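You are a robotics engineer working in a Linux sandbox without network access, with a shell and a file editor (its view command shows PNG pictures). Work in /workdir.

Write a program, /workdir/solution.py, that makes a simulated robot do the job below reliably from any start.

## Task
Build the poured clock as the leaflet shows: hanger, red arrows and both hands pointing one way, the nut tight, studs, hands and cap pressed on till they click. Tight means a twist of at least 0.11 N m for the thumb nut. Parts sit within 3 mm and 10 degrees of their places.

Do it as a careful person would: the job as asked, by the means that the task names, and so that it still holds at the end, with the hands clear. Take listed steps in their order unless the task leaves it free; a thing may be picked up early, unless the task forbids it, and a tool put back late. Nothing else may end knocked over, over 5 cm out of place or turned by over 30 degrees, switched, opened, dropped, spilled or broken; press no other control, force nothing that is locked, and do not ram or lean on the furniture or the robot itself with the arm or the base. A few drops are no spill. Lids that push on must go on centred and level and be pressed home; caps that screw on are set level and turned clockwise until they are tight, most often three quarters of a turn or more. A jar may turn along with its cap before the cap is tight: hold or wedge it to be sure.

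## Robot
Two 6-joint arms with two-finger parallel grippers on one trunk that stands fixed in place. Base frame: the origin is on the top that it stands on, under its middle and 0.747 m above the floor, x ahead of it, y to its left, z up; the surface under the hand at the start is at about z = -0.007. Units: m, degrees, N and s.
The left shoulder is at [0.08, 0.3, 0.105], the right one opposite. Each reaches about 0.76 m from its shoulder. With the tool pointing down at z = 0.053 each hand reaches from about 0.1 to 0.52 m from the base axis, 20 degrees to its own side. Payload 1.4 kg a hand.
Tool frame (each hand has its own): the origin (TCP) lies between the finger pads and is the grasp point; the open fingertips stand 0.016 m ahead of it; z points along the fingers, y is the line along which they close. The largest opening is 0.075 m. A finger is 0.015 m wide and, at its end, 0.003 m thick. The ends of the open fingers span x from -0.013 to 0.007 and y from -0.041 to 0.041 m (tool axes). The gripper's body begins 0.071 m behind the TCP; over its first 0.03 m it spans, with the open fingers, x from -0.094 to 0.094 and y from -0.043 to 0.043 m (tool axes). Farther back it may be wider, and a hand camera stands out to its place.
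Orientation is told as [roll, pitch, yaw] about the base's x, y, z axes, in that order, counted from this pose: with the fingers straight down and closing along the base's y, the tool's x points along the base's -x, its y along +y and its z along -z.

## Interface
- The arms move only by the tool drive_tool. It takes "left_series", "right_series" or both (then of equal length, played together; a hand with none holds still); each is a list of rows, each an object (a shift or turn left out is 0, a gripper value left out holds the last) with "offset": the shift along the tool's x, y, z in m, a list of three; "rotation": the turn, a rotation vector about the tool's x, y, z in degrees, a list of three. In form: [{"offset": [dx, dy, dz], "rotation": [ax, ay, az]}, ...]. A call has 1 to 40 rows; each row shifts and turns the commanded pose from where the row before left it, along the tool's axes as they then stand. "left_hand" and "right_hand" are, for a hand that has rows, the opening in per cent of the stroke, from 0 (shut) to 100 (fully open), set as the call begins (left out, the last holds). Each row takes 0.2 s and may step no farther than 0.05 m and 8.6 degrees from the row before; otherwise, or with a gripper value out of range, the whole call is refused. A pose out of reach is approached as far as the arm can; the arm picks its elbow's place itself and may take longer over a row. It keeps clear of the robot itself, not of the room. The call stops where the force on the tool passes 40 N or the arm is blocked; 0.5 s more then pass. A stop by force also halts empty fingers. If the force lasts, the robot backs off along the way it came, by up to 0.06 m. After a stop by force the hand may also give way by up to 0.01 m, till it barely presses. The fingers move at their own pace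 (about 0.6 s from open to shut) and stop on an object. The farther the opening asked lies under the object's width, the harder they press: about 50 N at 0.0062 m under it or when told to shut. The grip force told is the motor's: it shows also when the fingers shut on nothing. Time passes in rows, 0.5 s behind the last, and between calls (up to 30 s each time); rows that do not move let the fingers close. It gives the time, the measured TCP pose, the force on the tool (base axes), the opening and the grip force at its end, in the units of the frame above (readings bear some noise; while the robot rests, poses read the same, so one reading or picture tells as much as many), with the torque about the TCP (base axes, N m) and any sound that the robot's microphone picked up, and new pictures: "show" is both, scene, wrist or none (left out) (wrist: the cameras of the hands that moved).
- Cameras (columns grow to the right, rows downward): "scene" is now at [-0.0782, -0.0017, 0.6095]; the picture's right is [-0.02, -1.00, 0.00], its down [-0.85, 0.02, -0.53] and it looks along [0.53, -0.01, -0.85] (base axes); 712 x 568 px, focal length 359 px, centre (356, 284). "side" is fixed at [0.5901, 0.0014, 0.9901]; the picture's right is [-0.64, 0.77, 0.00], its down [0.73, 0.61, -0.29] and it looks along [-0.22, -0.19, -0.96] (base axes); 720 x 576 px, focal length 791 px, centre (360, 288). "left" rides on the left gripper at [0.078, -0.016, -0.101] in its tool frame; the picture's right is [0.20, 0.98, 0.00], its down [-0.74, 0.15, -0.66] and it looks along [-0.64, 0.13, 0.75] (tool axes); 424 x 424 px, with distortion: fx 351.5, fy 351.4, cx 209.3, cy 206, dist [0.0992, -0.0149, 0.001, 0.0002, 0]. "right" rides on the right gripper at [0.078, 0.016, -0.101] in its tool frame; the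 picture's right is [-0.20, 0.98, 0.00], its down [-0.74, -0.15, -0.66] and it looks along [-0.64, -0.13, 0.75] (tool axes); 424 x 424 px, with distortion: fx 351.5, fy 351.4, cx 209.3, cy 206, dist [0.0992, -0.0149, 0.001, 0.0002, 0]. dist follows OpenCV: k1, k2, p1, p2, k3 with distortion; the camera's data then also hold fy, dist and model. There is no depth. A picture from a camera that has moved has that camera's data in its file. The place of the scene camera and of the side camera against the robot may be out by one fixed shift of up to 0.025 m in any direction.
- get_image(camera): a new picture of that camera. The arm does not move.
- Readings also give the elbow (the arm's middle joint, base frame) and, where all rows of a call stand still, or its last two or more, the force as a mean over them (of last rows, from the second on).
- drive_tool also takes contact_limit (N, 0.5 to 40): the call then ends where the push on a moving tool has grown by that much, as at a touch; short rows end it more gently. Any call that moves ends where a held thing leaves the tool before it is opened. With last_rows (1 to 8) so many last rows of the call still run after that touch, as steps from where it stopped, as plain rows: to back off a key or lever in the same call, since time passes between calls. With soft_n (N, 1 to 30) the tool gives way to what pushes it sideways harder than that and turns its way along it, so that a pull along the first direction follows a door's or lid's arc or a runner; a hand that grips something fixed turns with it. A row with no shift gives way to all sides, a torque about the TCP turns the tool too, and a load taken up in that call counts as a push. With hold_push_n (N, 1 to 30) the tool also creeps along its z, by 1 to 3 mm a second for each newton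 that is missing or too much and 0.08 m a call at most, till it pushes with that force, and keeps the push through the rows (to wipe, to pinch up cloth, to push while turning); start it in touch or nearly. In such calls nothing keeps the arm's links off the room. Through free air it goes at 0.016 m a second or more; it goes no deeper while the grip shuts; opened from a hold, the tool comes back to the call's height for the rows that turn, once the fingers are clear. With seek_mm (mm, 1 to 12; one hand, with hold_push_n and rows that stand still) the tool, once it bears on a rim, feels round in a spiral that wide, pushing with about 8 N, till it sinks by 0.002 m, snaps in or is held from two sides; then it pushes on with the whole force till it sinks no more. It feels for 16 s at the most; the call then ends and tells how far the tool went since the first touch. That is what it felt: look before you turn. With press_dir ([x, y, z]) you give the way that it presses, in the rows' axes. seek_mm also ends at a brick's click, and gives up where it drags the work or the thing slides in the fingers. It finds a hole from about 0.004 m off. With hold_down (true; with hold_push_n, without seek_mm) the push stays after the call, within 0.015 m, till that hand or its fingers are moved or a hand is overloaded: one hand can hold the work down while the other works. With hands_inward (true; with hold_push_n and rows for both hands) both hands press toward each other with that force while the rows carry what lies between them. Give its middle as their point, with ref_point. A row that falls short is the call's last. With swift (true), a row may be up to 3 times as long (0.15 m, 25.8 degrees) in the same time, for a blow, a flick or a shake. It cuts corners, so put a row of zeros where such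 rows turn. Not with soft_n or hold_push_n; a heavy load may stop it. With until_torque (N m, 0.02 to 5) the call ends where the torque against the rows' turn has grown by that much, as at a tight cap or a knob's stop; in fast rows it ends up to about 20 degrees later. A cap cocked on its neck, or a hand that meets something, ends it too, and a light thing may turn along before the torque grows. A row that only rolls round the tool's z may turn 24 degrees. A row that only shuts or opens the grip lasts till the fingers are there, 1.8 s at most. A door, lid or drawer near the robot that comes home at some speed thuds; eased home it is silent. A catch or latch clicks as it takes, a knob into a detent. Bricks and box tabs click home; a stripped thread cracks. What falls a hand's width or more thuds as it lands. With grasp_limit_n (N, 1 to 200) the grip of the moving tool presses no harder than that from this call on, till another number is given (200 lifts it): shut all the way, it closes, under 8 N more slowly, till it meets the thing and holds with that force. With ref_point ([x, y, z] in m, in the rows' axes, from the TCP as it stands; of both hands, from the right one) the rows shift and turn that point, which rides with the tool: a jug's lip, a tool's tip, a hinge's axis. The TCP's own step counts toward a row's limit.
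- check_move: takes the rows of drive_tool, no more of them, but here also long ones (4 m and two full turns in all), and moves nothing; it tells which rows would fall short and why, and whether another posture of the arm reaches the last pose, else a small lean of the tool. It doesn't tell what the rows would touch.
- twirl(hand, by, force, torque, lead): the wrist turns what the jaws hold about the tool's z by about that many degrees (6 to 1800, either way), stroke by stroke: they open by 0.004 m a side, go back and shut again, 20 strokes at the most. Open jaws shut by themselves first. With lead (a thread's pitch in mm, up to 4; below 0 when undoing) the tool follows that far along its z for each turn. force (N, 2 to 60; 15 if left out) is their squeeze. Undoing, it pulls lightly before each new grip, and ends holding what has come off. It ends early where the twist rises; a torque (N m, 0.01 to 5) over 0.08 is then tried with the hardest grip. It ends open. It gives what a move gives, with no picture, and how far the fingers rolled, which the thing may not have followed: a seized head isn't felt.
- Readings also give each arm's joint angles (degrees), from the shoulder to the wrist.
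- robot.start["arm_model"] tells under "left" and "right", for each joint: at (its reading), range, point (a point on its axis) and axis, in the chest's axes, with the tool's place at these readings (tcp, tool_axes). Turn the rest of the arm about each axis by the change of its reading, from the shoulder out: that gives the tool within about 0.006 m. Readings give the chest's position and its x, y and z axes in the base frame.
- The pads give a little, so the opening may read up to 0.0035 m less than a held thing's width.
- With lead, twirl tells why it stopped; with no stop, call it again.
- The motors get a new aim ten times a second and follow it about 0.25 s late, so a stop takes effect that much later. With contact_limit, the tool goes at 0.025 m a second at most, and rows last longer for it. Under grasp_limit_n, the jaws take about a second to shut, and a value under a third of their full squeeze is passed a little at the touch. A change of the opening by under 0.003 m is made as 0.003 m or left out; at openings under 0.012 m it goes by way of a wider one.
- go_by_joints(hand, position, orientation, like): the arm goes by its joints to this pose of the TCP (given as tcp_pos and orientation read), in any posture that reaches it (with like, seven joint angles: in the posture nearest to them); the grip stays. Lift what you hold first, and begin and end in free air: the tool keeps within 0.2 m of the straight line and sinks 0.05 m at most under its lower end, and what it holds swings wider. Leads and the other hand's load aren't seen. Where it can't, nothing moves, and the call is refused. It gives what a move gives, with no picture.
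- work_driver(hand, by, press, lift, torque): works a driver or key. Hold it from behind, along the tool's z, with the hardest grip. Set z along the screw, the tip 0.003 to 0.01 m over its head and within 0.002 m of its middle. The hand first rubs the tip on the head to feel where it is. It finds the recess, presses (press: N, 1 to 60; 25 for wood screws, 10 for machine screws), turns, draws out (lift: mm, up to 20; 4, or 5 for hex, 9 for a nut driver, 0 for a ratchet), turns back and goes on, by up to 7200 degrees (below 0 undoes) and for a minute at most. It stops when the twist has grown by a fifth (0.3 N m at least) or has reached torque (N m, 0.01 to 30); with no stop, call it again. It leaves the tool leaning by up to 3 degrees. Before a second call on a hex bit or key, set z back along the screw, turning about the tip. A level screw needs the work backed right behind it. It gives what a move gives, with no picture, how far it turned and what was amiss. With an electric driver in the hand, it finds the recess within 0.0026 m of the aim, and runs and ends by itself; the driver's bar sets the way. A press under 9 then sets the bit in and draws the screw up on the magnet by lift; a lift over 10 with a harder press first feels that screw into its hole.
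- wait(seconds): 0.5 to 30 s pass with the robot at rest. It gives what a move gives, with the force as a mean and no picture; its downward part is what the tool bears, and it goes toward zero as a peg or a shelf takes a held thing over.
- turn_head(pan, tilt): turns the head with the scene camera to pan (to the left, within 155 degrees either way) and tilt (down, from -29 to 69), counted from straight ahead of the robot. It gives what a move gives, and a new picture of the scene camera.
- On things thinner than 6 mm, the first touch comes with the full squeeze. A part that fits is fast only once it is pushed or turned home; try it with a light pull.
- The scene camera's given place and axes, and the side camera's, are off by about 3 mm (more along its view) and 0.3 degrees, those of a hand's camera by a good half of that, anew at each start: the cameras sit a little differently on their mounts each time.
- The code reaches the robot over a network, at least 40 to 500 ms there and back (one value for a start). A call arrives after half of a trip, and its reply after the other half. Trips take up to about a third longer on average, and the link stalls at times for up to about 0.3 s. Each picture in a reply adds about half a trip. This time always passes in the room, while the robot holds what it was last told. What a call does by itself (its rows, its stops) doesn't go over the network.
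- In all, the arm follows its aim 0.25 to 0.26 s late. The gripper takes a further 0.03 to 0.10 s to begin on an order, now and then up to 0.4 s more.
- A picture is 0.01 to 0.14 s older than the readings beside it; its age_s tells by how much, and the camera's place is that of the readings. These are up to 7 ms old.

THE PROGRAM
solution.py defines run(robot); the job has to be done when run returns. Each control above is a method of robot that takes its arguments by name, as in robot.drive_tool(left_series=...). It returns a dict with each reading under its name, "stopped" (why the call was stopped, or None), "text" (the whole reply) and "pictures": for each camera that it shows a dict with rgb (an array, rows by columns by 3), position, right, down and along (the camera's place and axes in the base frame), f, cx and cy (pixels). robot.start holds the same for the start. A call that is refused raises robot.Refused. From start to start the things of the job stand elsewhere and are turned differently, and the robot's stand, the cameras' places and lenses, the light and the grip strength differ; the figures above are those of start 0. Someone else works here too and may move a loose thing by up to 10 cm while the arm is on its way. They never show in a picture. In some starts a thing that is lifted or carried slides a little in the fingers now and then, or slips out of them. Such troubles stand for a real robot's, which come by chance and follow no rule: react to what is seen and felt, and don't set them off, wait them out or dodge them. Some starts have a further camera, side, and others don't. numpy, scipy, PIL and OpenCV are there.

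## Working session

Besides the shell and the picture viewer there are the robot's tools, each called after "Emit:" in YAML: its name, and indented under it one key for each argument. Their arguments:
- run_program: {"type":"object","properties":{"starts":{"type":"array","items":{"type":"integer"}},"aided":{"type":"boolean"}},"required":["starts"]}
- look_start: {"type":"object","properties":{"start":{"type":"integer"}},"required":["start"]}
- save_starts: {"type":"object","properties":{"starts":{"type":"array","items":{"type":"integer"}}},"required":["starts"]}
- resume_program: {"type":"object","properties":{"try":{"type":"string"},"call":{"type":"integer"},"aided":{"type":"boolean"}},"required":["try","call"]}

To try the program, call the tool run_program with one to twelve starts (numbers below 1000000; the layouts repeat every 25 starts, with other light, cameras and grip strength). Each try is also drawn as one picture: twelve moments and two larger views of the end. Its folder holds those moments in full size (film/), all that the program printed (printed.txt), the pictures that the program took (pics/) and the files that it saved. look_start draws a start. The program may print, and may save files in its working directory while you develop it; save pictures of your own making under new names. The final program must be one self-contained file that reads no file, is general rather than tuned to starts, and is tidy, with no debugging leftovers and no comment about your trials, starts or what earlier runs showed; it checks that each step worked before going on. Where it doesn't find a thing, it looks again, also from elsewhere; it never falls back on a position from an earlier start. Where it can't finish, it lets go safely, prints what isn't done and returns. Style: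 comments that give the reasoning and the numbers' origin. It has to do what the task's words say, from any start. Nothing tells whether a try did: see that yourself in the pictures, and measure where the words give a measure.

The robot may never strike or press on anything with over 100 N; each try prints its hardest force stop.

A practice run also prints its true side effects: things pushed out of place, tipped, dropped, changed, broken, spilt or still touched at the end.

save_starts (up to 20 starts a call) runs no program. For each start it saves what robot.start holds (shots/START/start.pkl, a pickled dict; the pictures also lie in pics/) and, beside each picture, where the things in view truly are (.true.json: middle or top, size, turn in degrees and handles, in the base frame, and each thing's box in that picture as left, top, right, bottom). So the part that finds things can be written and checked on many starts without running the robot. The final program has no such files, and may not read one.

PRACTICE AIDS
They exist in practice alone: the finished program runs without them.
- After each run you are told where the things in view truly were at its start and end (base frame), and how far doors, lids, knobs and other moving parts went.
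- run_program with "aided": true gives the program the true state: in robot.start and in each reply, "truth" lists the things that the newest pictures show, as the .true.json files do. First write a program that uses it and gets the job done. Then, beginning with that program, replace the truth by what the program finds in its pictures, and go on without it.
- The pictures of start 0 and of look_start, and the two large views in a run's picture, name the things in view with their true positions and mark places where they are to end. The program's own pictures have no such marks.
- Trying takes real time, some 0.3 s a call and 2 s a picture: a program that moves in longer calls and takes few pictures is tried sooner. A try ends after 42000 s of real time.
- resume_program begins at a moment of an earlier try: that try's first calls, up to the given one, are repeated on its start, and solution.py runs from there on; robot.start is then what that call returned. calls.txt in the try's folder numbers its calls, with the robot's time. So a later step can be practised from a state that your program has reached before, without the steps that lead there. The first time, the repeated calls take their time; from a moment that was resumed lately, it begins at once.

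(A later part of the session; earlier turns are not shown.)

```bash
cd /workdir; cat src/a_base.py src/b_shapes.py
```

```text
"""Builds the poured clock of the leaflet.

The arms are soft and their readings are some degrees out, while the parts fit within
tenths of a millimetre. So one Kalman filter keeps the errors of both arms and of the
cameras together with the poses of all things, and every picture updates it by fitting the
things' edges. Each part is brought over its seat by that filter, finds the last half
millimetre by touch, and is looked at again before the next one is taken.

Lengths are millimetres and angles radians, except at the robot's interface.
"""
import contextlib
import copy
import itertools
import re

import cv2
import numpy as np
from numpy.linalg import inv, norm
from scipy.spatial import ConvexHull, QhullError
from scipy.spatial.transform import Rotation

DEG = np.pi / 180
X, Y, Z = range(3)


class Trouble(Exception):
    """A step did not work out; it may be tried again."""


class Stopped(Trouble):
    """The robot ended a move early."""


class NoWay(Trouble):
    """Something stands between an arm and its goal."""


# A degenerate fit or pose counts as a step gone wrong, too.
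FAULTS = (Trouble, ValueError, IndexError, ArithmeticError, QhullError, cv2.error)


# ------------------------------------------------------------------ poses

def shift(x=0.0, y=0.0, z=0.0):
    pose = np.eye(4)
    pose[:3, 3] = x, y, z
    return pose


def turn(axis, angle):
    """The pose turned about one axis; an array of angles gives an array of poses."""
    pose = np.tile(np.eye(4), np.shape(angle) + (1, 1))
    a, b = (axis + 1) % 3, (axis + 2) % 3
    pose[..., a, a] = pose[..., b, b] = np.cos(angle)
    pose[..., b, a] = np.sin(angle)
    pose[..., a, b] = -np.sin(angle)
    return pose


def twist(six):
    """Shift and rotation vector as a pose."""
    six = np.asarray(six, float)
    pose = np.tile(np.eye(4), six.shape[:-1] + (1, 1))
    pose[..., :3, :3] = Rotation.from_rotvec(six[..., 3:]).as_matrix()
    pose[..., :3, 3] = six[..., :3]
    return pose


def untwist(pose):
    return np.r_[pose[:3, 3], Rotation.from_matrix(pose[:3, :3]).as_rotvec()]


def apply(pose, points):
    return points @ np.swapaxes(pose[..., :3, :3], -1, -2) + pose[..., None, :3, 3]


def adjoint(pose):
    """Carries a small twist from the pose's own axes to the axes it is given in."""
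    out = np.zeros((6, 6))
    out[:3, :3] = out[3:, 3:] = pose[:3, :3]
    out[:3, 3:] = np.cross(pose[:3, 3], pose[:3, :3].T).T
    return out


def yaw_of(pose):
    return np.arctan2(pose[1, 0] - pose[0, 1], pose[0, 0] + pose[1, 1])


def tilt_of(pose):
    return np.arccos(np.clip(pose[2, 2], -1, 1))


def upright(pose):
    """The pose with its tilt taken out."""
    return shift(*pose[:3, 3]) @ turn(Z, yaw_of(pose))


# ------------------------------------------------------------------ arm kinematics

# Offset and axis of each joint, and the joints' ranges, as in robot.start["arm_model"].
# The fingers stand 44 mm off the last joint's axis.
LINKS = [((60, 0, 105), Z), ((20, 0, 0), Y), ((0, 0, 264), Y),
         ((-60, 0, 245), Y), ((0, 0, 74), X), ((0, 0, 0), Z)]
TCP = np.array([44, 0, 166.2])
ARM_Y = 300
RANGES = DEG * np.array([[-148, -88, 2, -88, -88, -118], [148, 118, 175, 88, 88, 118]])
STRAIGHT = np.arctan2(60, 245)          # the elbow's reading with the arm stretched out
STROKE = 75
DOWN = turn(Y, np.pi)                   # the tool's axes with the fingers straight down


def link_poses(side, joints):
    """Poses of the six links and of the tool; side is 1 for the left arm, -1 for the right."""
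    pose, poses = shift(y=side * ARM_Y), []
    for k, (offset, axis) in enumerate(LINKS):
        pose = pose @ shift(*offset) @ turn(axis, joints[..., k])
        poses.append(pose)
    return poses + [pose @ shift(*TCP)]


def joints_for(side, tool):
    """Closed-form joint angles with the elbow up; NaN where a pose is out of reach."""
    wrist = tool[..., :3, 3] - tool[..., :3, :3] @ TCP - LINKS[0][0] - [0, side * ARM_Y, 0]
    swivel = np.arctan2(wrist[..., 1], wrist[..., 0])
    hand = turn(Z, -swivel) @ tool
    pitch = np.arctan2(hand[..., 0, 2], hand[..., 2, 2]) % (2 * np.pi)
    out = norm(wrist[..., :2], axis=-1) - 20 - 74 * np.sin(pitch)
    up = wrist[..., 2] - 74 * np.cos(pitch)
    upper, fore = 264, np.hypot(245, 60)
    cosine = (out ** 2 + up ** 2 - upper ** 2 - fore ** 2) / (2 * upper * fore)
    bend = np.arccos(np.where(abs(cosine) < 1.004, np.clip(cosine, -1, 1), np.nan))
    shoulder = np.arctan2(out, up) - np.arctan2(fore * np.sin(bend), upper + fore * cosine)
    elbow = bend + STRAIGHT
    return np.stack([swivel, shoulder, elbow, pitch - shoulder - elbow,
                     np.arcsin(np.clip(-hand[..., 1, 2], -1, 1)),
                     np.arctan2(hand[..., 1, 0], hand[..., 1, 1])], -1)


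def joint_room(joints):
    """How far the joint nearest to its end stop is from it; negative if out of reach."""
    room = np.minimum(joints - RANGES[0], RANGES[1] - joints).min(-1)
    return np.nan_to_num(room, nan=-1.0)
# ------------------------------------------------------------------ shapes

TABLE, GREY, DARK, PAPER, WOOD, GOLD, RED, BLUE = range(8)      # colour classes


def box(x0, x1, y0, y1):
    (x0, x1), (y0, y1) = sorted((x0, x1)), sorted((y0, y1))
    return np.array([[x0, y0], [x1, y0], [x1, y1], [x0, y1]], float)


def circle(diameter, x=0.0, y=0.0, corners=32):
    """A polygon whose sides touch the circle."""
    angle = (np.arange(corners) + 0.5) * 2 * np.pi / corners
    return [x, y] + diameter / 2 / np.cos(np.pi / corners) * np.c_[np.cos(angle), np.sin(angle)]


def grid(xs, ys):
    return np.array(list(itertools.product(xs, ys)), float)


def at_height(outline, z):
    return np.c_[outline, np.full(len(outline), z)]


class Shape:
    """What a thing looks like: edge points, convex solids and spots of known colour."""

    def __init__(self, spacing):
        self.spacing = spacing
        self.edges = np.zeros((0, 13))      # point, direction, both faces' normals, is it sharp
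        self.spots = np.zeros((0, 5))       # point, colour class, weight (below 0: not this class)
        self.solids = []                    # each as its planes' equations and its corners
        self.corners = np.zeros((0, 3))

    @property
    def middle(self):
        return (self.corners.min(0) + self.corners.max(0)) / 2

    def line(self, start, end, left=(0, 0, 1), right=(0, 0, 1), sharp=True):
        way = np.subtract(end, start)
        count = max(1, round(norm(way) / self.spacing))
        points = start + np.outer((np.arange(count) + 0.5) / count, way)
        rest = np.tile(np.r_[way / norm(way), left, right, sharp], (count, 1))
        self.edges = np.r_[self.edges, np.c_[points, rest]]
        return self

    def mark(self, outline, z):
        """An outline on a level face: a print or the mouth of a hole."""
        points = at_height(outline, z)
        for start, end in zip(points, np.roll(points, -1, 0)):
            self.line(start, end)
        return self

    def bore(self, diameter, height, x=0.0, y=0.0):
        """A hole right through: one sees the near half of its top and the far half of its foot."""
        outline = circle(diameter, x, y, 24)
        for start, end in zip(outline, np.roll(outline, -1, 0)):
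            inward = [*([x, y] - (start + end) / 2), 0]
            self.line([*start, height], [*end, height], (0, 0, 1), inward, False)
            self.line([*start, 0], [*end, 0], (0, 0, -1), inward, False)
        return self

    def solid(self, corners):
        self.solids.append((np.unique(ConvexHull(corners).equations.round(5), axis=0), corners))
        self.corners = np.r_[self.corners, corners]
        return self

    def loft(self, levels):
        """A convex body through (outline, height, sharp) levels. Edges that are not sharp,
        or have no contrast across them, count only where they form the silhouette."""
        rings = np.array([at_height(outline, z) for outline, z, _ in levels])
        ahead = np.roll(rings, -1, 1)
        faces = np.cross(ahead[:-1] - rings[:-1], rings[1:] - rings[:-1])
        faces /= norm(faces, axis=2, keepdims=True)
        lid = np.broadcast_to([0.0, 0.0, 1.0], faces[:1].shape)
        faces = np.r_[-lid, faces, lid]
        for level, k in np.ndindex(rings.shape[:2]):
            below, above = faces[level], faces[level + 1]
            self.line(rings[level, k], ahead[level, k], below[k], above[k], levels[level][2])
            if level:
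                self.line(rings[level - 1, k], rings[level, k], below[k - 1], below[k], False)
        return self.solid(rings[:, ::max(1, rings.shape[1] // 16)].reshape(-1, 3))

    def prism(self, outline, z0, z1, sharp_top=True):
        return self.loft([(outline, z0, False), (outline, z1, sharp_top)])

    def lathe(self, profile):
        return self.loft([(circle(diameter), z, False) for diameter, z in profile])

    def colour(self, kind, points, z, weight=1.0):
        points = at_height(np.reshape(points, (-1, 2)), z)
        rest = np.tile([kind, weight / len(points)], (len(points), 1))
        self.spots = np.r_[self.spots, np.c_[points, rest]]
        return self

    def arrow(self, half_width, base, tip, z, weight):
        outline = np.array([[-half_width, base], [half_width, base], [0, tip]])
        return self.mark(outline, z).colour(RED, 0.3 * outline + 0.7 * outline.mean(0), z, weight)


# All sizes below were measured by fitting these shapes to close pictures of the kit.
# Each thing's origin is under its axis, and its arrow or tip points along +y.

def holder_shape():
    shape = Shape(4).prism(box(-85, 85, -75, 100), 0, 11.7).arrow(11.8, 80.4, 97.1, 12, 0.5)
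    bracket = [(34.7, -34.7), (34.7, 34.7), (14.1, 34.7), (14.1, 28.8),
               (28.8, 28.8), (28.8, -28.8), (14.1, -28.8), (14.1, -34.7)]
    for sx in (-1, 1):
        shape.mark(np.multiply(bracket, [sx, 1]), 18.2)
        bars = [box(sx * 28.8, sx * 34.7, -34.7, 34.7)]
        for sy in (-1, 1):
            shape.prism(circle(13.7, sx * 46.1, sy * 46.1), 12, 33)
            bars.append(box(sx * 14.1, sx * 28.8, sy * 28.8, sy * 34.7))
        for bar in bars:
            shape.solid(np.r_[at_height(bar, 12), at_height(bar, 18.2)])
    plate = np.r_[grid((-73, 73), (-63, -25, 12, 50, 88)), grid((-30, 30), (-63, 88)), [[0, 62]]]
    around = np.r_[grid((-99, 99), (-55, 12, 80)), grid((-65, 0, 65), (-89, 114))]
    return shape.colour(GREY, plate, 12).colour(GREY, around, 12, -0.7)


def board_shape():
    shape = Shape(4).prism(box(-90, 90, -110, 110), 0, 7.6).prism(box(-80, 80, -42, -18), 8, 18)
    for y in (20, 50):
        shape.prism(box(-19.9, 79.7, y - 3.8, y + 3.8), 8, 17.7)
    for x in (-60, -20, 20, 60):
        shape.mark(circle(6.6, x, -30, 16), 18)
    for name in ("hanger", "rubber washer", "steel washer", "thumb nut"):
        for diameter, top in ((12, 17.7), (6, 24.5)):           # a pedestal and its peg
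            outline = circle(diameter, *ON_BOARD[name][:2], 8)
            shape.solid(np.r_[at_height(outline, 8), at_height(outline, top)])
    wood = np.r_[grid((-80, 80), (-100, -60, 0, 60, 100)), grid((-30, 25), (-55, 0, 100))]
    around = np.r_[grid((-104, 104), (-90, 0, 90)), grid((-70, 0, 70), (-124, 124))]
    return shape.colour(WOOD, wood, 8).colour(WOOD, around, 8, -0.7)


def dial_shape():
    shape = Shape(3).prism(circle(150, corners=96), 0, 5).mark(circle(8.6), 5)
    for hour in range(12):
        outline = box(-1.2, 1.2, 56.9, 69.2) if hour % 3 else circle(6.5, 0, 60, 24)
        shape.mark(outline @ turn(Z, hour * 30 * DEG)[:2, :2], 5)
    shape.colour(BLUE, np.r_[circle(125, corners=12), circle(40, corners=5)], 5)
    shape.colour(BLUE, circle(178, corners=12), 5, -0.7).colour(BLUE, [0, 37.5], 5, -0.3)
    shape.colour(GOLD, circle(124, corners=12) @ turn(Z, 15 * DEG)[:2, :2], 5, 0.01)
    return shape.arrow(6.1, 33.1, 46, 5, 0.5)


def movement_shape():
    def square(inset):                  # 56 mm wide; chamfers stand in for its rounded edges
        corners = circle(2 * (2.75 - inset), corners=8)
        return corners + 25.25 * np.sign(corners)

    shape = Shape(2).loft([(square(inset), z, False)
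                           for inset, z in ((1.8, 0), (0, 1.8), (0, 15.3), (1.8, 17.1))])
    for (_, z0), (diameter, z1) in zip([(0, 17.2)] + SHAFT, SHAFT):
        shape.prism(circle(diameter, corners=16), z0, z1, False)
    shape.colour(DARK, np.r_[grid((-20, 20), (-20, 0, 20)), [[0, -20]]], 17.1)
    shape.colour(GOLD, [0, 0], 25, 0.01)
    return shape.colour(DARK, circle(104, corners=10), 10, -1).arrow(7.4, 16, 26.5, 17.2, 0.8)


def washer_shape(diameter, height, kind):
    shape = Shape(1).prism(circle(diameter, corners=48), 0, height, kind != DARK)
    shape.bore(8.6, height).colour(kind, circle(diameter / 2 + 4.3, corners=8), height)
    return shape.colour(kind, circle(diameter + 12, corners=8), height / 2, -0.7)


def nut_shape():
    shape = Shape(1).prism(circle(22.5, corners=48), 0, 8).mark(circle(8.5), 8)
    return shape.colour(GOLD, circle(16, corners=8), 8).colour(GOLD, circle(40, corners=8), 4, -0.7)


def hanger_shape():
    shape = Shape(1.5).prism(box(-11, 11, -12, 46), 0, 1.2, False)
    shape.prism(box(-5.9, 5.9, 46, 60), 0, 1.2, False)
    shape.bore(8.6, 1.2).bore(5.3, 1.2, 0, 53)
    shape.colour(GREY, grid((-7, 7), (-7, 10, 25, 40)), 1.2)
    return shape.colour(GREY, grid((-17, 17), (-7, 10, 25, 40)), 0, -0.7)


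def hand_shape(hole, half_width, widest, length, kind):
    blade = [(3, 6), (half_width, widest), (0, length), (-half_width, widest), (-3, 6)]
    shape = Shape(1.5).prism(circle(15), 0, 6.5).mark(circle(hole, corners=24), 6.5)
    shape.prism(np.array(blade), 0, 1.3, False)
    along = np.linspace(12, 0.87 * length, 5)
    shape.colour(kind, grid([0], along), 1.3, 0.6).colour(kind, circle(10, corners=6), 6.5, 0.4)
    return shape.colour(kind, grid((-13, 13), along), 0, -0.7)


def knob_shape(profile, kind):
    """A stud or the cap: 12 mm wide and round."""
    top = profile[-1][1]
    shape = Shape(1).lathe(profile).colour(kind, circle(5, corners=6), top)
    shape.colour(kind, circle(10, corners=6), profile[0][1])
    return shape.colour(kind, circle(30, corners=8), top - 5, -0.7)


def leaflet_shape():
    """An A3 sheet that leans back on its foot; the origin is under its front edge."""
    foot, top = box(-210, 210, 0, 136), box(-210, 210, 134, 136)
    shape = Shape(6).loft([(foot, 0, False), (top, 265, False)])
    shape.solid(np.r_[at_height(box(-210, 210, 0, 195), 0), at_height(foot, 3)])
    for part in (0.07, 0.36, 0.65, 0.94):
        y, z = [134 * part - 1], 265 * part
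        shape.colour(PAPER, grid(np.linspace(-195, 195, 7), y), z, 0.25)
        shape.colour(PAPER, grid((-232, 232), y), z, -0.08)
    shape.colour(PAPER, grid((-150, 0, 150), [145]), 287, -0.2)
    return shape.colour(TABLE, grid(np.linspace(-195, 195, 7), [-14]), 0, 0.4)


def finger_outline(opening):
    """Lines of both fingers that their camera sees against the background, in tool axes."""
    lines = ([(6, 0, 13.8), (-3.2, 0, 13.8)],
             [(-4.23, 0, 13.8), (-20.4, 0.29, -4), (-36.4, 1.4, -22), (-51.55, 2.5, -38)],
             [(7, 2.92, 13), (7.1, 7.52, -13.2), (7.2, 20.7, -45)],
             [(7, 0.4, 13.8), (7, 2.2, 13.8)])
    shape = Shape(1.5)
    for side, line in itertools.product((-1, 1), lines):
        points = np.add(line, [0, opening / 2, 0]) * [1, side, 1]
        for start, end in zip(points, points[1:]):
            shape.line(start, end, (1, 0, 0), (1, 0, 0))
    return shape


# The movement's shaft from the thread up to the pin: diameter and height of each step.
SHAFT = [(7.7, 33.5), (7.3, 39), (5.9, 45.4), (3.9, 52.2), (2.2, 57)]
# Where the parts lie on the parts board, 18 mm over its underside: x, y and turn.
ON_BOARD = {"hanger": (-60, 30, 0), "rubber washer": (-60, -85, 0),
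            "steel washer": (-10, -85, 0), "thumb nut": (40, -85, 0),
            "hour hand": (5, 88, np.pi), "minute hand": (55, 88, np.pi)}
SHAPES = {
    "holder": holder_shape(), "board": board_shape(), "dial": dial_shape(),
    "movement": movement_shape(), "leaflet": leaflet_shape(), "hanger": hanger_shape(),
    "puck": Shape(3).prism(circle(76, corners=64), 0, 35).colour(WOOD, circle(50, corners=8), 35),
    "rubber washer": washer_shape(24, 3, DARK), "steel washer": washer_shape(20, 1.6, GREY),
    "thumb nut": nut_shape(),
    "hour hand": hand_shape(6, 6.4, 27.7, 40, GREY),
    "minute hand": hand_shape(4.2, 4.4, 47.6, 68, GOLD),
    "stud": knob_shape([(12, 4.6), (12, 12.2), (11.1, 13.3), (9, 13.7)], GOLD)
    .lathe([(3.5, 0), (6, 1.8), (6, 4.6)]),
    "cap": knob_shape([(12, 0), (12, 9), (6, 12.2)], RED),
}
KNOBS = ("stud", "cap")
ROUND = KNOBS + ("rubber washer", "steel washer", "thumb nut")
PRESSED = KNOBS + ("hour hand", "minute hand")
# The leaflet's steps in their order. For each part: the height of its seat on what takes it
# (the nut's is the top of the thread), the height over that below which it has passed every
# edge on which it can catch, and the height at which the hand aims.
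SEATS = {"movement": (12, 2.5, -2), "hanger": (17.1, 9, 4.5), "rubber washer": (18.3, 11, 5),
         "dial": (21.2, 15, 12.5), "steel washer": (26.2, 7, 4), "thumb nut": (33.5, 2.8, -2),
         "stud": (0.4, 2.4, -3), "hour hand": (39, 4, -2), "minute hand": (45.4, 4.2, -2),
         "cap": (52.2, 2.5, -3)}
NUT_DOWN = 27.7                         # the nut's height on the movement when it is tight


def resting_poses(thing):
    """How a thing can rest on a level face: upright, and a knob also on its side or head."""
    if thing.name not in KNOBS:
        return [np.eye(4)]
    height = thing.shape.corners[:, Z].max()
    return [np.eye(4), shift(z=6) @ turn(Y, np.pi / 2) @ shift(z=-height / 2),
            shift(z=height) @ turn(Y, np.pi)]
```

```bash
cd /workdir; cat src/c_belief.py src/d_vision.py
```

```text
# ------------------------------------------------------------------ what is known, and how well

def doubt(xy=0.0, z=0.0, tilt=0.0, yaw=0.0, lying=np.eye(4)):
    """Standard deviations of a pose, in the axes of a thing that lies so. Angles in degrees."""
    return abs([[xy, xy, z], [tilt * DEG, tilt * DEG, yaw * DEG]] @ lying[:3, :3]).ravel()


class Belief:
    """One Kalman filter over all unknowns, so that what a picture tells of one thing also
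    corrects the arm that took it and everything that arm has seen before."""

    def __init__(self):
        self.mean = np.zeros(0)
        self.cov = np.zeros((0, 0))

    def add(self, sigmas):
        index = len(self.mean) + np.arange(len(sigmas))
        self.mean = np.pad(self.mean, (0, len(index)))
        self.cov = np.pad(self.cov, (0, len(index)))
        self.fade(index, 0, sigmas)
        return index

    def fade(self, index, kept, sigmas):
        """These unknowns keep that share of their value and get fresh noise."""
        scale = np.ones(len(self.mean))
        scale[index] = kept
        self.mean = self.mean * scale
        self.cov = self.cov * np.outer(scale, scale)
        self.cov[index, index] += np.square(sigmas)

    def gain(self, rows):
        """Kalman gain for measurement rows that are scaled to unit noise."""
        spread = self.cov @ rows.T
        return spread @ inv(rows @ spread + np.eye(len(rows)))

    def update(self, rows, misses):
        gain = self.gain(rows)
        self.mean = self.mean + gain @ misses
        cov = self.cov - gain @ (rows @ self.cov)
        self.cov = (cov + cov.T) / 2


class Frame:
    """A pose that is known, with some doubt, relative to a parent frame."""

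    def __init__(self, belief, parent, local, sigmas):
        self.belief, self.parent, self.local = belief, parent, local
        self.index = belief.add(sigmas)

    def state(self):
        """The pose in base axes and its twist for a change of each unknown."""
        if self.parent:
            base, slopes = self.parent.state()
        else:
            base, slopes = np.eye(4), np.zeros((6, len(self.belief.mean)))
        error = self.belief.mean[self.index]
        slopes[:, self.index] = adjoint(base @ self.local @ shift(*error[:3]))
        return base @ self.local @ twist(error), slopes

    @property
    def pose(self):
        return self.state()[0]

    def seen_from(self, other):
        """The pose in the other's axes, with the slopes in its own."""
        (pose, slopes), (base, base_slopes) = self.state(), other.state()
        return inv(base) @ pose, adjoint(inv(pose)) @ (slopes - base_slopes)

    def within(self, other):
        return inv(other.pose) @ self.pose

    def put(self, parent, local, sigmas):
        """Forgets where it was."""
        self.parent, self.local = parent, local
        self.belief.fade(self.index, 0, sigmas)

    def loosen(self, sigmas, axes=None):
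        """Adds doubt along its own axes, or along those of another pose."""
        modes = adjoint(np.eye(4) if axes is None else inv(self.pose) @ axes) * sigmas
        self.belief.cov = self.belief.cov.copy()
        self.belief.cov[np.ix_(self.index, self.index)] += modes @ modes.T

    def hand_over(self, parent, step=np.eye(4)):
        """From now on it moves with another parent; what is known of it is kept. A step in
        its own axes corrects a pose that was taken for a look-alike."""
        local, slopes = self.seen_from(parent)
        self.parent, self.local = parent, local @ step
        change = np.eye(len(self.belief.mean))
        change[self.index] = adjoint(inv(step)) @ slopes
        self.belief.cov = change @ self.belief.cov @ change.T
        self.belief.mean = self.belief.mean.copy()
        self.belief.mean[self.index] = 0


class Thing(Frame):
    def __init__(self, belief, name, shape):
        super().__init__(belief, None, np.eye(4), doubt())
        self.name, self.shape = name, shape

    @property
    def middle(self):
        return apply(self.pose, self.shape.middle[None])[0]

    @property
    def root(self):
        """The lowest thing of the pile that this one is part of."""
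        return self.parent.root if isinstance(self.parent, Thing) else self

    def rests_on(self, other):
        parent = self.parent
        return parent is other or isinstance(parent, Thing) and parent.rests_on(other)
# ------------------------------------------------------------------ pictures

def ramp(value, zero, one):
    return np.clip((value - zero) / (one - zero), 0, 1)


def chroma(rgb):
    """Log ratios red/green and blue/green, which shade hardly changes, and log brightness."""
    level = cv2.GaussianBlur(rgb.astype(np.float32), (0, 0), 0.7) + 6
    red, green, blue = np.moveaxis(np.log(level), -1, 0)
    return np.dstack([red - green, blue - green, np.log(level.mean(2))])


def table_colour(rgb):
    """The green top is the reference that takes out a camera's colour cast. A cast trades
    red for blue, so the sum of both ratios still tells green from grey."""
    pixels = chroma(rgb)[::3, ::3].reshape(-1, 3)
    red, blue, light = pixels.T
    green = (abs(red + blue + 0.29) < 0.13) & (abs(red - blue) < 0.55) & (light > 4.2)
    return np.median(pixels[green], 0) if green.mean() > 0.06 else None


class Picture:
    def __init__(self, data, camera, reference):
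        self.rgb, self.camera = data["rgb"], camera
        self.size = np.array(self.rgb.shape[1::-1])
        self.focal = np.array([data["f"], data.get("fy", data["f"])])
        self.centre = np.array([data["cx"], data["cy"]])
        self.lens = np.array(data.get("dist", np.zeros(5)), float)
        self.clear = np.ones(self.rgb.shape[:2], np.uint8)      # 0 where the robot is in the way
        # The square root evens out the grain; colour counts half as much again as brightness.
        root = np.sqrt(self.rgb.astype(np.float32) + 4)
        self.tone = 1.5 * root - 0.5 * root.mean(2, keepdims=True)
        red, blue, light = np.moveaxis(chroma(self.rgb) - np.float32(reference), -1, 0)
        self.layers = {0: np.dstack([*self.classes(red, blue, light), *self.edge_field()])}
        glint = cv2.getStructuringElement(cv2.MORPH_ELLIPSE, (7, 7))        # glints have no tint
        self.tints = {name: cv2.morphologyEx(tint, cv2.MORPH_CLOSE, glint)
                      for name, tint in (("stud", 0.5 * red - blue), ("cap", red.copy()))}

    def classes(self, red, blue, light):
        """Membership of each colour class; the limits lie midway between the kit's colours."""
        neutral = np.hypot(red - 0.12, blue - 0.15)
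        paling = 0 if isinstance(self.camera.parent, Arm) else 0.14     # of a stud seen from afar
        return [ramp(np.hypot(red, blue), 0.12, 0.06),
                ramp(neutral, 0.11, 0.05) * ramp(light, -0.55, -0.25),
                ramp(neutral, 0.2, 0.12) * ramp(light, -0.25, -0.55),
                ramp(np.hypot(red - 0.13, blue - 0.07), 0.12, 0.06) * ramp(light, -0.45, -0.1),
                ramp(red - blue, 0.35, 0.5) * ramp(red, 0.8, 0.6) * ramp(blue, -0.65, -0.45),
                ramp(paling - blue - 0.5 * red, 0.29, 0.44) * ramp(red + paling, 0.89, 0.74),
                ramp(red, 0.5, 0.8) * ramp(blue, -0.35, -0.15) * ramp(red - blue, 0.2, 0.45),
                ramp(np.maximum(blue - 0.05, -red), 0.18, 0.35)]

    def edge_field(self):
        """Thin edges as vectors of twice their angle: blurred, lines stay and texture cancels."""
        smooth = cv2.GaussianBlur(self.tone, (0, 0), 0.9)
        dx, dy = cv2.Sobel(smooth, -1, 1, 0) / 8, cv2.Sobel(smooth, -1, 0, 1) / 8
        cosine, sine = (dx * dx - dy * dy).sum(2), 2 * (dx * dy).sum(2)
        power = np.hypot(cosine, sine) + 1e-9
        strength = np.sqrt(power)
        weight = ramp(strength, 0.06, 0.25) * ramp(
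            strength / cv2.dilate(strength, np.ones((3, 3))), 0.6, 1.0) / power
        return cosine * weight, sine * weight

    def patches(self, thing):
        """Centres and areas of the patches that have the thing's colour."""
        member = self.layers[0][..., int(thing.shape.spots[0, 3])] * self.clear
        _, labels, _, centres = cv2.connectedComponentsWithStats(
            cv2.morphologyEx(np.uint8(member > 0.3), cv2.MORPH_CLOSE, np.ones((3, 3))))
        areas = np.bincount(labels.ravel(), member.ravel())
        keep = np.flatnonzero(areas[1:] > 1.5) + 1
        return centres[keep], areas[keep]

    def project(self, points):
        """Pixels of points in camera axes; those behind it land far outside."""
        flat = points[..., :2] / np.maximum(points[..., 2:], 1e-3)
        r2 = np.minimum((flat ** 2).sum(-1, keepdims=True), 2)
        k1, k2, p1, p2, _ = self.lens
        skew = np.clip(2 * flat @ [[p2], [p1]], -0.1, 0.1)
        return (flat * (1 + k1 * r2 + k2 * r2 ** 2 + skew) + r2 * [p2, p1]) * self.focal + self.centre

    def on_level(self, pixels, z):
        """Where the pixels' rays meet a level plane, in base axes."""
        flat = cv2.undistortPoints(((pixels - self.centre) / self.focal)[:, None], np.eye(3),
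                                   self.lens)[:, 0]
        pose = self.camera.pose
        rays = np.c_[flat, np.ones(len(flat))] @ pose[:3, :3].T
        return pose[:3, 3] + rays * ((z - pose[2, 3]) / np.minimum(rays[:, 2:], -1e-3))

    def shows(self, pixels, masked=True):
        inside = ((pixels > 3) & (pixels < self.size - 4)).all(-1)
        if not masked:
            return inside
        cell = np.where(inside[..., None], pixels + 0.5, 0).astype(int)
        return inside & (self.clear[cell[..., 1], cell[..., 0]] > 0)

    def sample(self, pixels, layer, blur):
        """Values of the colour classes (0 to 7) or of the edge field (8, 9), blurred."""
        if blur not in self.layers:
            full = self.layers[0] * self.clear[..., None]
            small = full if blur < 3 else cv2.blur(full, (3, 3))[::2, ::2]
            self.layers[blur] = cv2.GaussianBlur(small, (0, 0), blur if blur < 3 else blur / 2)
        inside = self.shows(pixels, False)
        cell = np.where(inside[..., None], pixels / (1 if blur < 3 else 2) + 0.5, 0).astype(int)
        return self.layers[blur][cell[..., 1], cell[..., 0], layer] * inside

    def along_edge(self, pixels, normals, blur):
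        """How much edge there is at the pixels that runs across the normals."""
        nx, ny = normals.T
        return (self.sample(pixels, 8, blur) * (nx * nx - ny * ny)
                + self.sample(pixels, 9, blur) * 2 * nx * ny)

    def colour_match(self, poses, spots, blur):
        pixels = self.project(apply(poses, spots[:, :3]))
        return self.sample(pixels, spots[:, 3].astype(int), blur) @ spots[:, 4]

    def cover(self, knob):
        """How much more of a knob's silhouette has its tint than has not, in mm squared."""
        pose, inside = knob.within(self.camera), np.zeros_like(self.clear)
        for _, corners in knob.shape.solids:
            self.fill(inside, apply(pose, corners), 1)
        tint = self.tints[knob.name]
        ground = np.percentile(tint[cv2.dilate(inside, np.ones((15, 15))) > 0], 25)
        member = ramp(tint[inside & self.clear > 0] - ground, 0.15, 0.5)
        return (2 * member - 1).sum() * ((pose @ [*knob.shape.middle, 1])[Z] / self.focal[0]) ** 2

    def fill(self, mask, corners, value):
        """Paints a convex solid, given in camera axes, into the mask."""
        pixels = np.clip(self.project(corners), -3000, 3000).round().astype(np.int32)
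        cv2.fillConvexPoly(mask, cv2.convexHull(pixels), value)

    def nearest_edges(self, pixels, normals, reach):
        """For each pixel the offset along its normal to a near, strong edge, and its strength."""
        steps = np.arange(-reach - 1.5, reach + 1.6, 0.5)
        line = pixels[:, None] + steps[:, None] * normals[:, None]
        tone = sum(cv2.remap(self.tone, np.float32(line + k * normals[:, None, ::-1] * [-1, 1]),
                             None, cv2.INTER_CUBIC, borderMode=cv2.BORDER_REPLICATE)
                   for k in (-1, 0, 1))
        # The square root would draw an edge to its dark side, so it is undone to locate one.
        contrast, slope = (norm(t[:, 3:-1] - t[:, 1:-3] + (t[:, 4:] - t[:, :-4]) / 2, axis=2) / 6
                           for t in (tone, tone ** 2))
        before, here, after = slope[:, :-2], slope[:, 1:-1], slope[:, 2:]
        contrast, steps = contrast[:, 1:-1], steps[3:-3]
        peak = (here >= before) & (here > after) & (contrast > 0.2)
        merit = peak * np.minimum(contrast, 1.5) * np.exp(-0.5 * (steps / (0.6 * reach)) ** 2)
        best = np.arange(len(pixels)), merit.argmax(1)
        curve = np.minimum(before[best] - 2 * here[best] + after[best], -1e-6)
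        offset = steps[best[1]] + peak[best] * 0.25 * (before[best] - after[best]) / curve
        found = pixels + offset[:, None] * normals
        return offset, np.minimum(contrast[best], 1) * peak[best] * (self.along_edge(found, normals, 0) >= 0)

    def tint_edges(self, name, pixels, normals, reach):
        """The same for the edge of a knob's tint, which shade does not disturb."""
        outward = np.sign(((pixels - pixels.mean(0)) * normals).sum(1))
        steps = np.arange(-reach - 2, reach + 2.1, 0.5)
        line = pixels[:, None] + np.outer(outward, steps)[..., None] * normals[:, None]
        tint = cv2.remap(self.tints[name], np.float32(line), None, cv2.INTER_LINEAR,
                         borderMode=cv2.BORDER_REPLICATE)
        tint -= tint.min(1, keepdims=True)
        rise = np.clip(tint.max(1, keepdims=True), 0.3, 0.8)
        inside = ramp(tint / rise, 0.3, 0.7)
        offsets = outward * (steps[0] - 0.25 + inside.sum(1) / 2)
        # Against a dark ground the tint spreads by a pixel; a sharp edge there corrects that.
        nudges, sharp = self.nearest_edges(pixels + offsets[:, None] * normals, normals, 1.5)
        return offsets + 0.8 * nudges * (sharp > 0), inside[:, 0] * (1 - inside[:, -1])


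def hidden(points, eye, blockers):
    """Which points (base axes) are hidden from the eye by (shape, pose) pairs."""
    out = np.zeros(len(points), bool)
    rays = points - eye
    rays /= norm(rays, axis=1, keepdims=True)
    for shape, pose in blockers:
        size = norm(shape.corners, axis=1).max()
        near = np.flatnonzero(norm(np.cross(rays, pose[:3, 3] - eye), axis=1) < size)
        ends = apply(inv(pose), np.r_[points[near], [eye]])
        for planes, _ in shape.solids if len(near) else []:
            height = ends @ planes[:, :3].T + planes[:, 3] + 0.15
            start, end = height[:-1], height[-1]
            cut = start / (start - end + 1e-9)
            enter = np.where(start > 0, np.where(end > 0, 9, cut), 0).max(1)
            leave = np.where(end > 0, np.where(start > 0, -9, cut), 1).min(1)
            out[near] |= enter < leave
    return out


class Outline:
    """The edge points and colour spots of a thing that a picture should show."""

    def __init__(self, picture, thing, blockers):
        self.picture, self.thing = picture, thing
        pose, eye = thing.pose, picture.camera.pose[:3, 3]
        # A held thing lies partly before the fingers, so their mask won't do for it.
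        masked = thing.parent is not picture.camera.parent
        blockers = [(other.shape, place) for other, place in blockers.items()
                    if other is not thing or len(thing.shape.solids) > 1]
        if not masked and thing.shape.solids:
            blockers.append((thing.parent.shape, thing.parent.pose))
        edges = thing.shape.edges
        sight = apply(inv(pose), eye[None]) - edges[:, :3]
        left, right = (sight * edges[:, 6:9]).sum(1) > 0, (sight * edges[:, 9:12]).sum(1) > 0
        plain = (sight * (edges[:, 6:9] + edges[:, 9:12])).sum(1) > 0.7 * norm(sight, axis=1)
        edges = edges[(left ^ right) | (plain & (edges[:, 12] > 0))]    # not at a grazing angle
        self.by_tint = thing.name in KNOBS and masked and thing.root.name != "holder"
        if self.by_tint:                # only the silhouette counts
            beside = apply(pose, edges[:, :3] + 0.2 * (edges[:, 6:9] + edges[:, 9:12]))
            edges = edges[~hidden(2 * beside - eye, eye, [(thing.shape, pose)])]
        pixels = picture.project(apply(thing.within(picture.camera), edges[:, :3]))
        # Points closer than 2.5 pixels would tell the same.
        keep = np.unique(np.floor(pixels / 2.5) @ [1, 1e4], return_index=True)[1]
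        keep = keep[picture.shows(pixels[keep], masked)]
        self.edges = edges[keep][~hidden(apply(pose, edges[keep, :3]), eye, blockers)]
        spots = thing.shape.spots[:None if len(self.edges) else 0]
        self.spots = spots[~hidden(apply(pose, spots[:, :3]), eye, blockers)]

    def trace(self, pose):
        """Pixels and normals of the edge points, and the pixels' slopes for the thing's twist."""
        points, project = self.edges[:, :3], self.picture.project
        pixels = project(apply(pose, points))
        along = project(apply(pose, points + 0.01 * self.edges[:, 3:6])) - pixels
        normals = along[:, ::-1] * [1, -1] / (norm(along, axis=1, keepdims=True) + 1e-12)
        slopes = (project(apply(pose @ twist(1e-5 * np.eye(6)), points)) - pixels) / 1e-5
        return pixels, normals, np.moveaxis(slopes, 0, -1)

    def colour_share(self):
        """How well the spots in view have their colours; a half if there are none."""
        pose = self.thing.within(self.picture.camera)
        spots = self.spots[self.picture.shows(self.picture.project(apply(pose, self.spots[:, :3])))]
        return ((self.picture.colour_match(pose, spots, 0) + 0.05)
                / (np.maximum(spots[:, 4], 0).sum() + 0.1))


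def rough_fit(outline, riders, random, span):
    """Where the doubt spans several pixels, tries poses drawn from it against ever less
    blurred edges and colours, within some span (mm and degrees). What rides on the thing
    helps. Gives the change of the mean."""
    picture, thing = outline.picture, outline.thing
    pose, slopes = thing.seen_from(picture.camera)
    cov = slopes @ thing.belief.cov @ slopes.T + np.diag(doubt(0.01, 0.01, 0.01, 0.01) ** 2)
    root = np.linalg.cholesky(inv(inv(cov) + np.diag(doubt(span, 99, 99, span) ** -2)))
    flow = outline.trace(pose)[2].reshape(-1, 6) @ root / np.sqrt(len(outline.edges))
    _, sizes, modes = np.linalg.svd(flow, full_matrices=False)
    if sizes[0] < 1.2:
        return 0
    modes = modes @ root.T
    points, normals, spots = [], [], []
    parts = [outline] + [rider for rider in riders if len(rider.edges)]
    for part in parts:
        local = part.thing.within(thing)
        points.append(apply(local, part.edges[:, :3]))
        normals.append(part.trace(pose @ local)[1])
        spots.append(np.c_[apply(local, part.spots[:, :3]), part.spots[:, 3:]])
    points, normals, spots = (np.concatenate(a) for a in (points, normals, spots))
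    some = random.permutation(len(points))[:160]
    count = int(np.clip(40 * np.prod(np.hypot(1, sizes / 6)), 300, 2500))
    draws = random.normal(0, 1.3, (count, 6))
    draws[0] = 0
    for blur in (7, 4, 4, 2, 2, 1)[0 if sizes[0] > 12 else 2 if sizes[0] > 4 else 3:]:
        poses = pose @ twist(draws @ modes)
        pixels = picture.project(apply(poses, points[some]))
        merit = (picture.along_edge(pixels, normals[some], blur).mean(1) * (1 + 1.2 * blur)
                 + picture.colour_match(poses, spots, blur) / (1 + len(parts))
                 - 0.004 * (draws ** 2).sum(1))
        best = draws[np.argsort(-merit)[:count // 30]]
        nudge = random.normal(0, 1, (count // 2, 6)) / np.hypot(1.5, sizes / (0.5 * blur))
        draws = np.r_[best, np.resize(best, nudge.shape) + nudge]
    return thing.belief.cov @ slopes.T @ inv(cov) @ (best[0] @ modes)


def fine_fit(outline, prior):
    """Pulls the outline onto the picture's edges, as an iterated Kalman update from the mean
    prior. Gives the share of the points that then lie on an edge."""
    picture, thing, belief = outline.picture, outline.thing, outline.thing.belief
    for reach in (4, 3, 2, 1.5):
        pose, slopes = thing.seen_from(picture.camera)
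        pixels, normals, flow = outline.trace(pose)
        offsets, strength = (picture.tint_edges(thing.name, pixels, normals, reach) if outline.by_tint
                             else picture.nearest_edges(pixels, normals, reach))
        rows = np.einsum("nk,nkj->nj", normals, flow)
        misses = offsets + rows @ slopes @ (belief.mean - prior)
        # Blur makes a thing look 0.3 pixels bigger or smaller; that is not taken for distance.
        swell = ((pixels - pixels.mean(0)) * normals).sum(1)
        swell *= 0.3 / (swell.std() + abs(swell.mean()) + 1e-6)
        left = offsets
        for _ in range(3):
            # Edges are found within 0.4 pixels, but only some 60 of them err independently.
            weights = strength / (1 + (left / (0.25 * reach)) ** 2) / (1 + len(rows) / 60) / 0.16
            system = np.c_[swell, rows, misses] * np.sqrt(weights)[:, None]
            small = np.linalg.qr(np.r_[system, np.eye(1, 8), np.zeros((7, 8))], mode="r")[1:7, 1:]
            change = belief.gain(small[:, :6] @ slopes) @ small[:, 6]
            left = misses - rows @ slopes @ change
        belief.mean = prior + change
    belief.mean = prior
    belief.update(small[:, :6] @ slopes, small[:, 6])
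    return np.mean((abs(left) < (1 if outline.by_tint else 0.8)) & (strength > 0))
```

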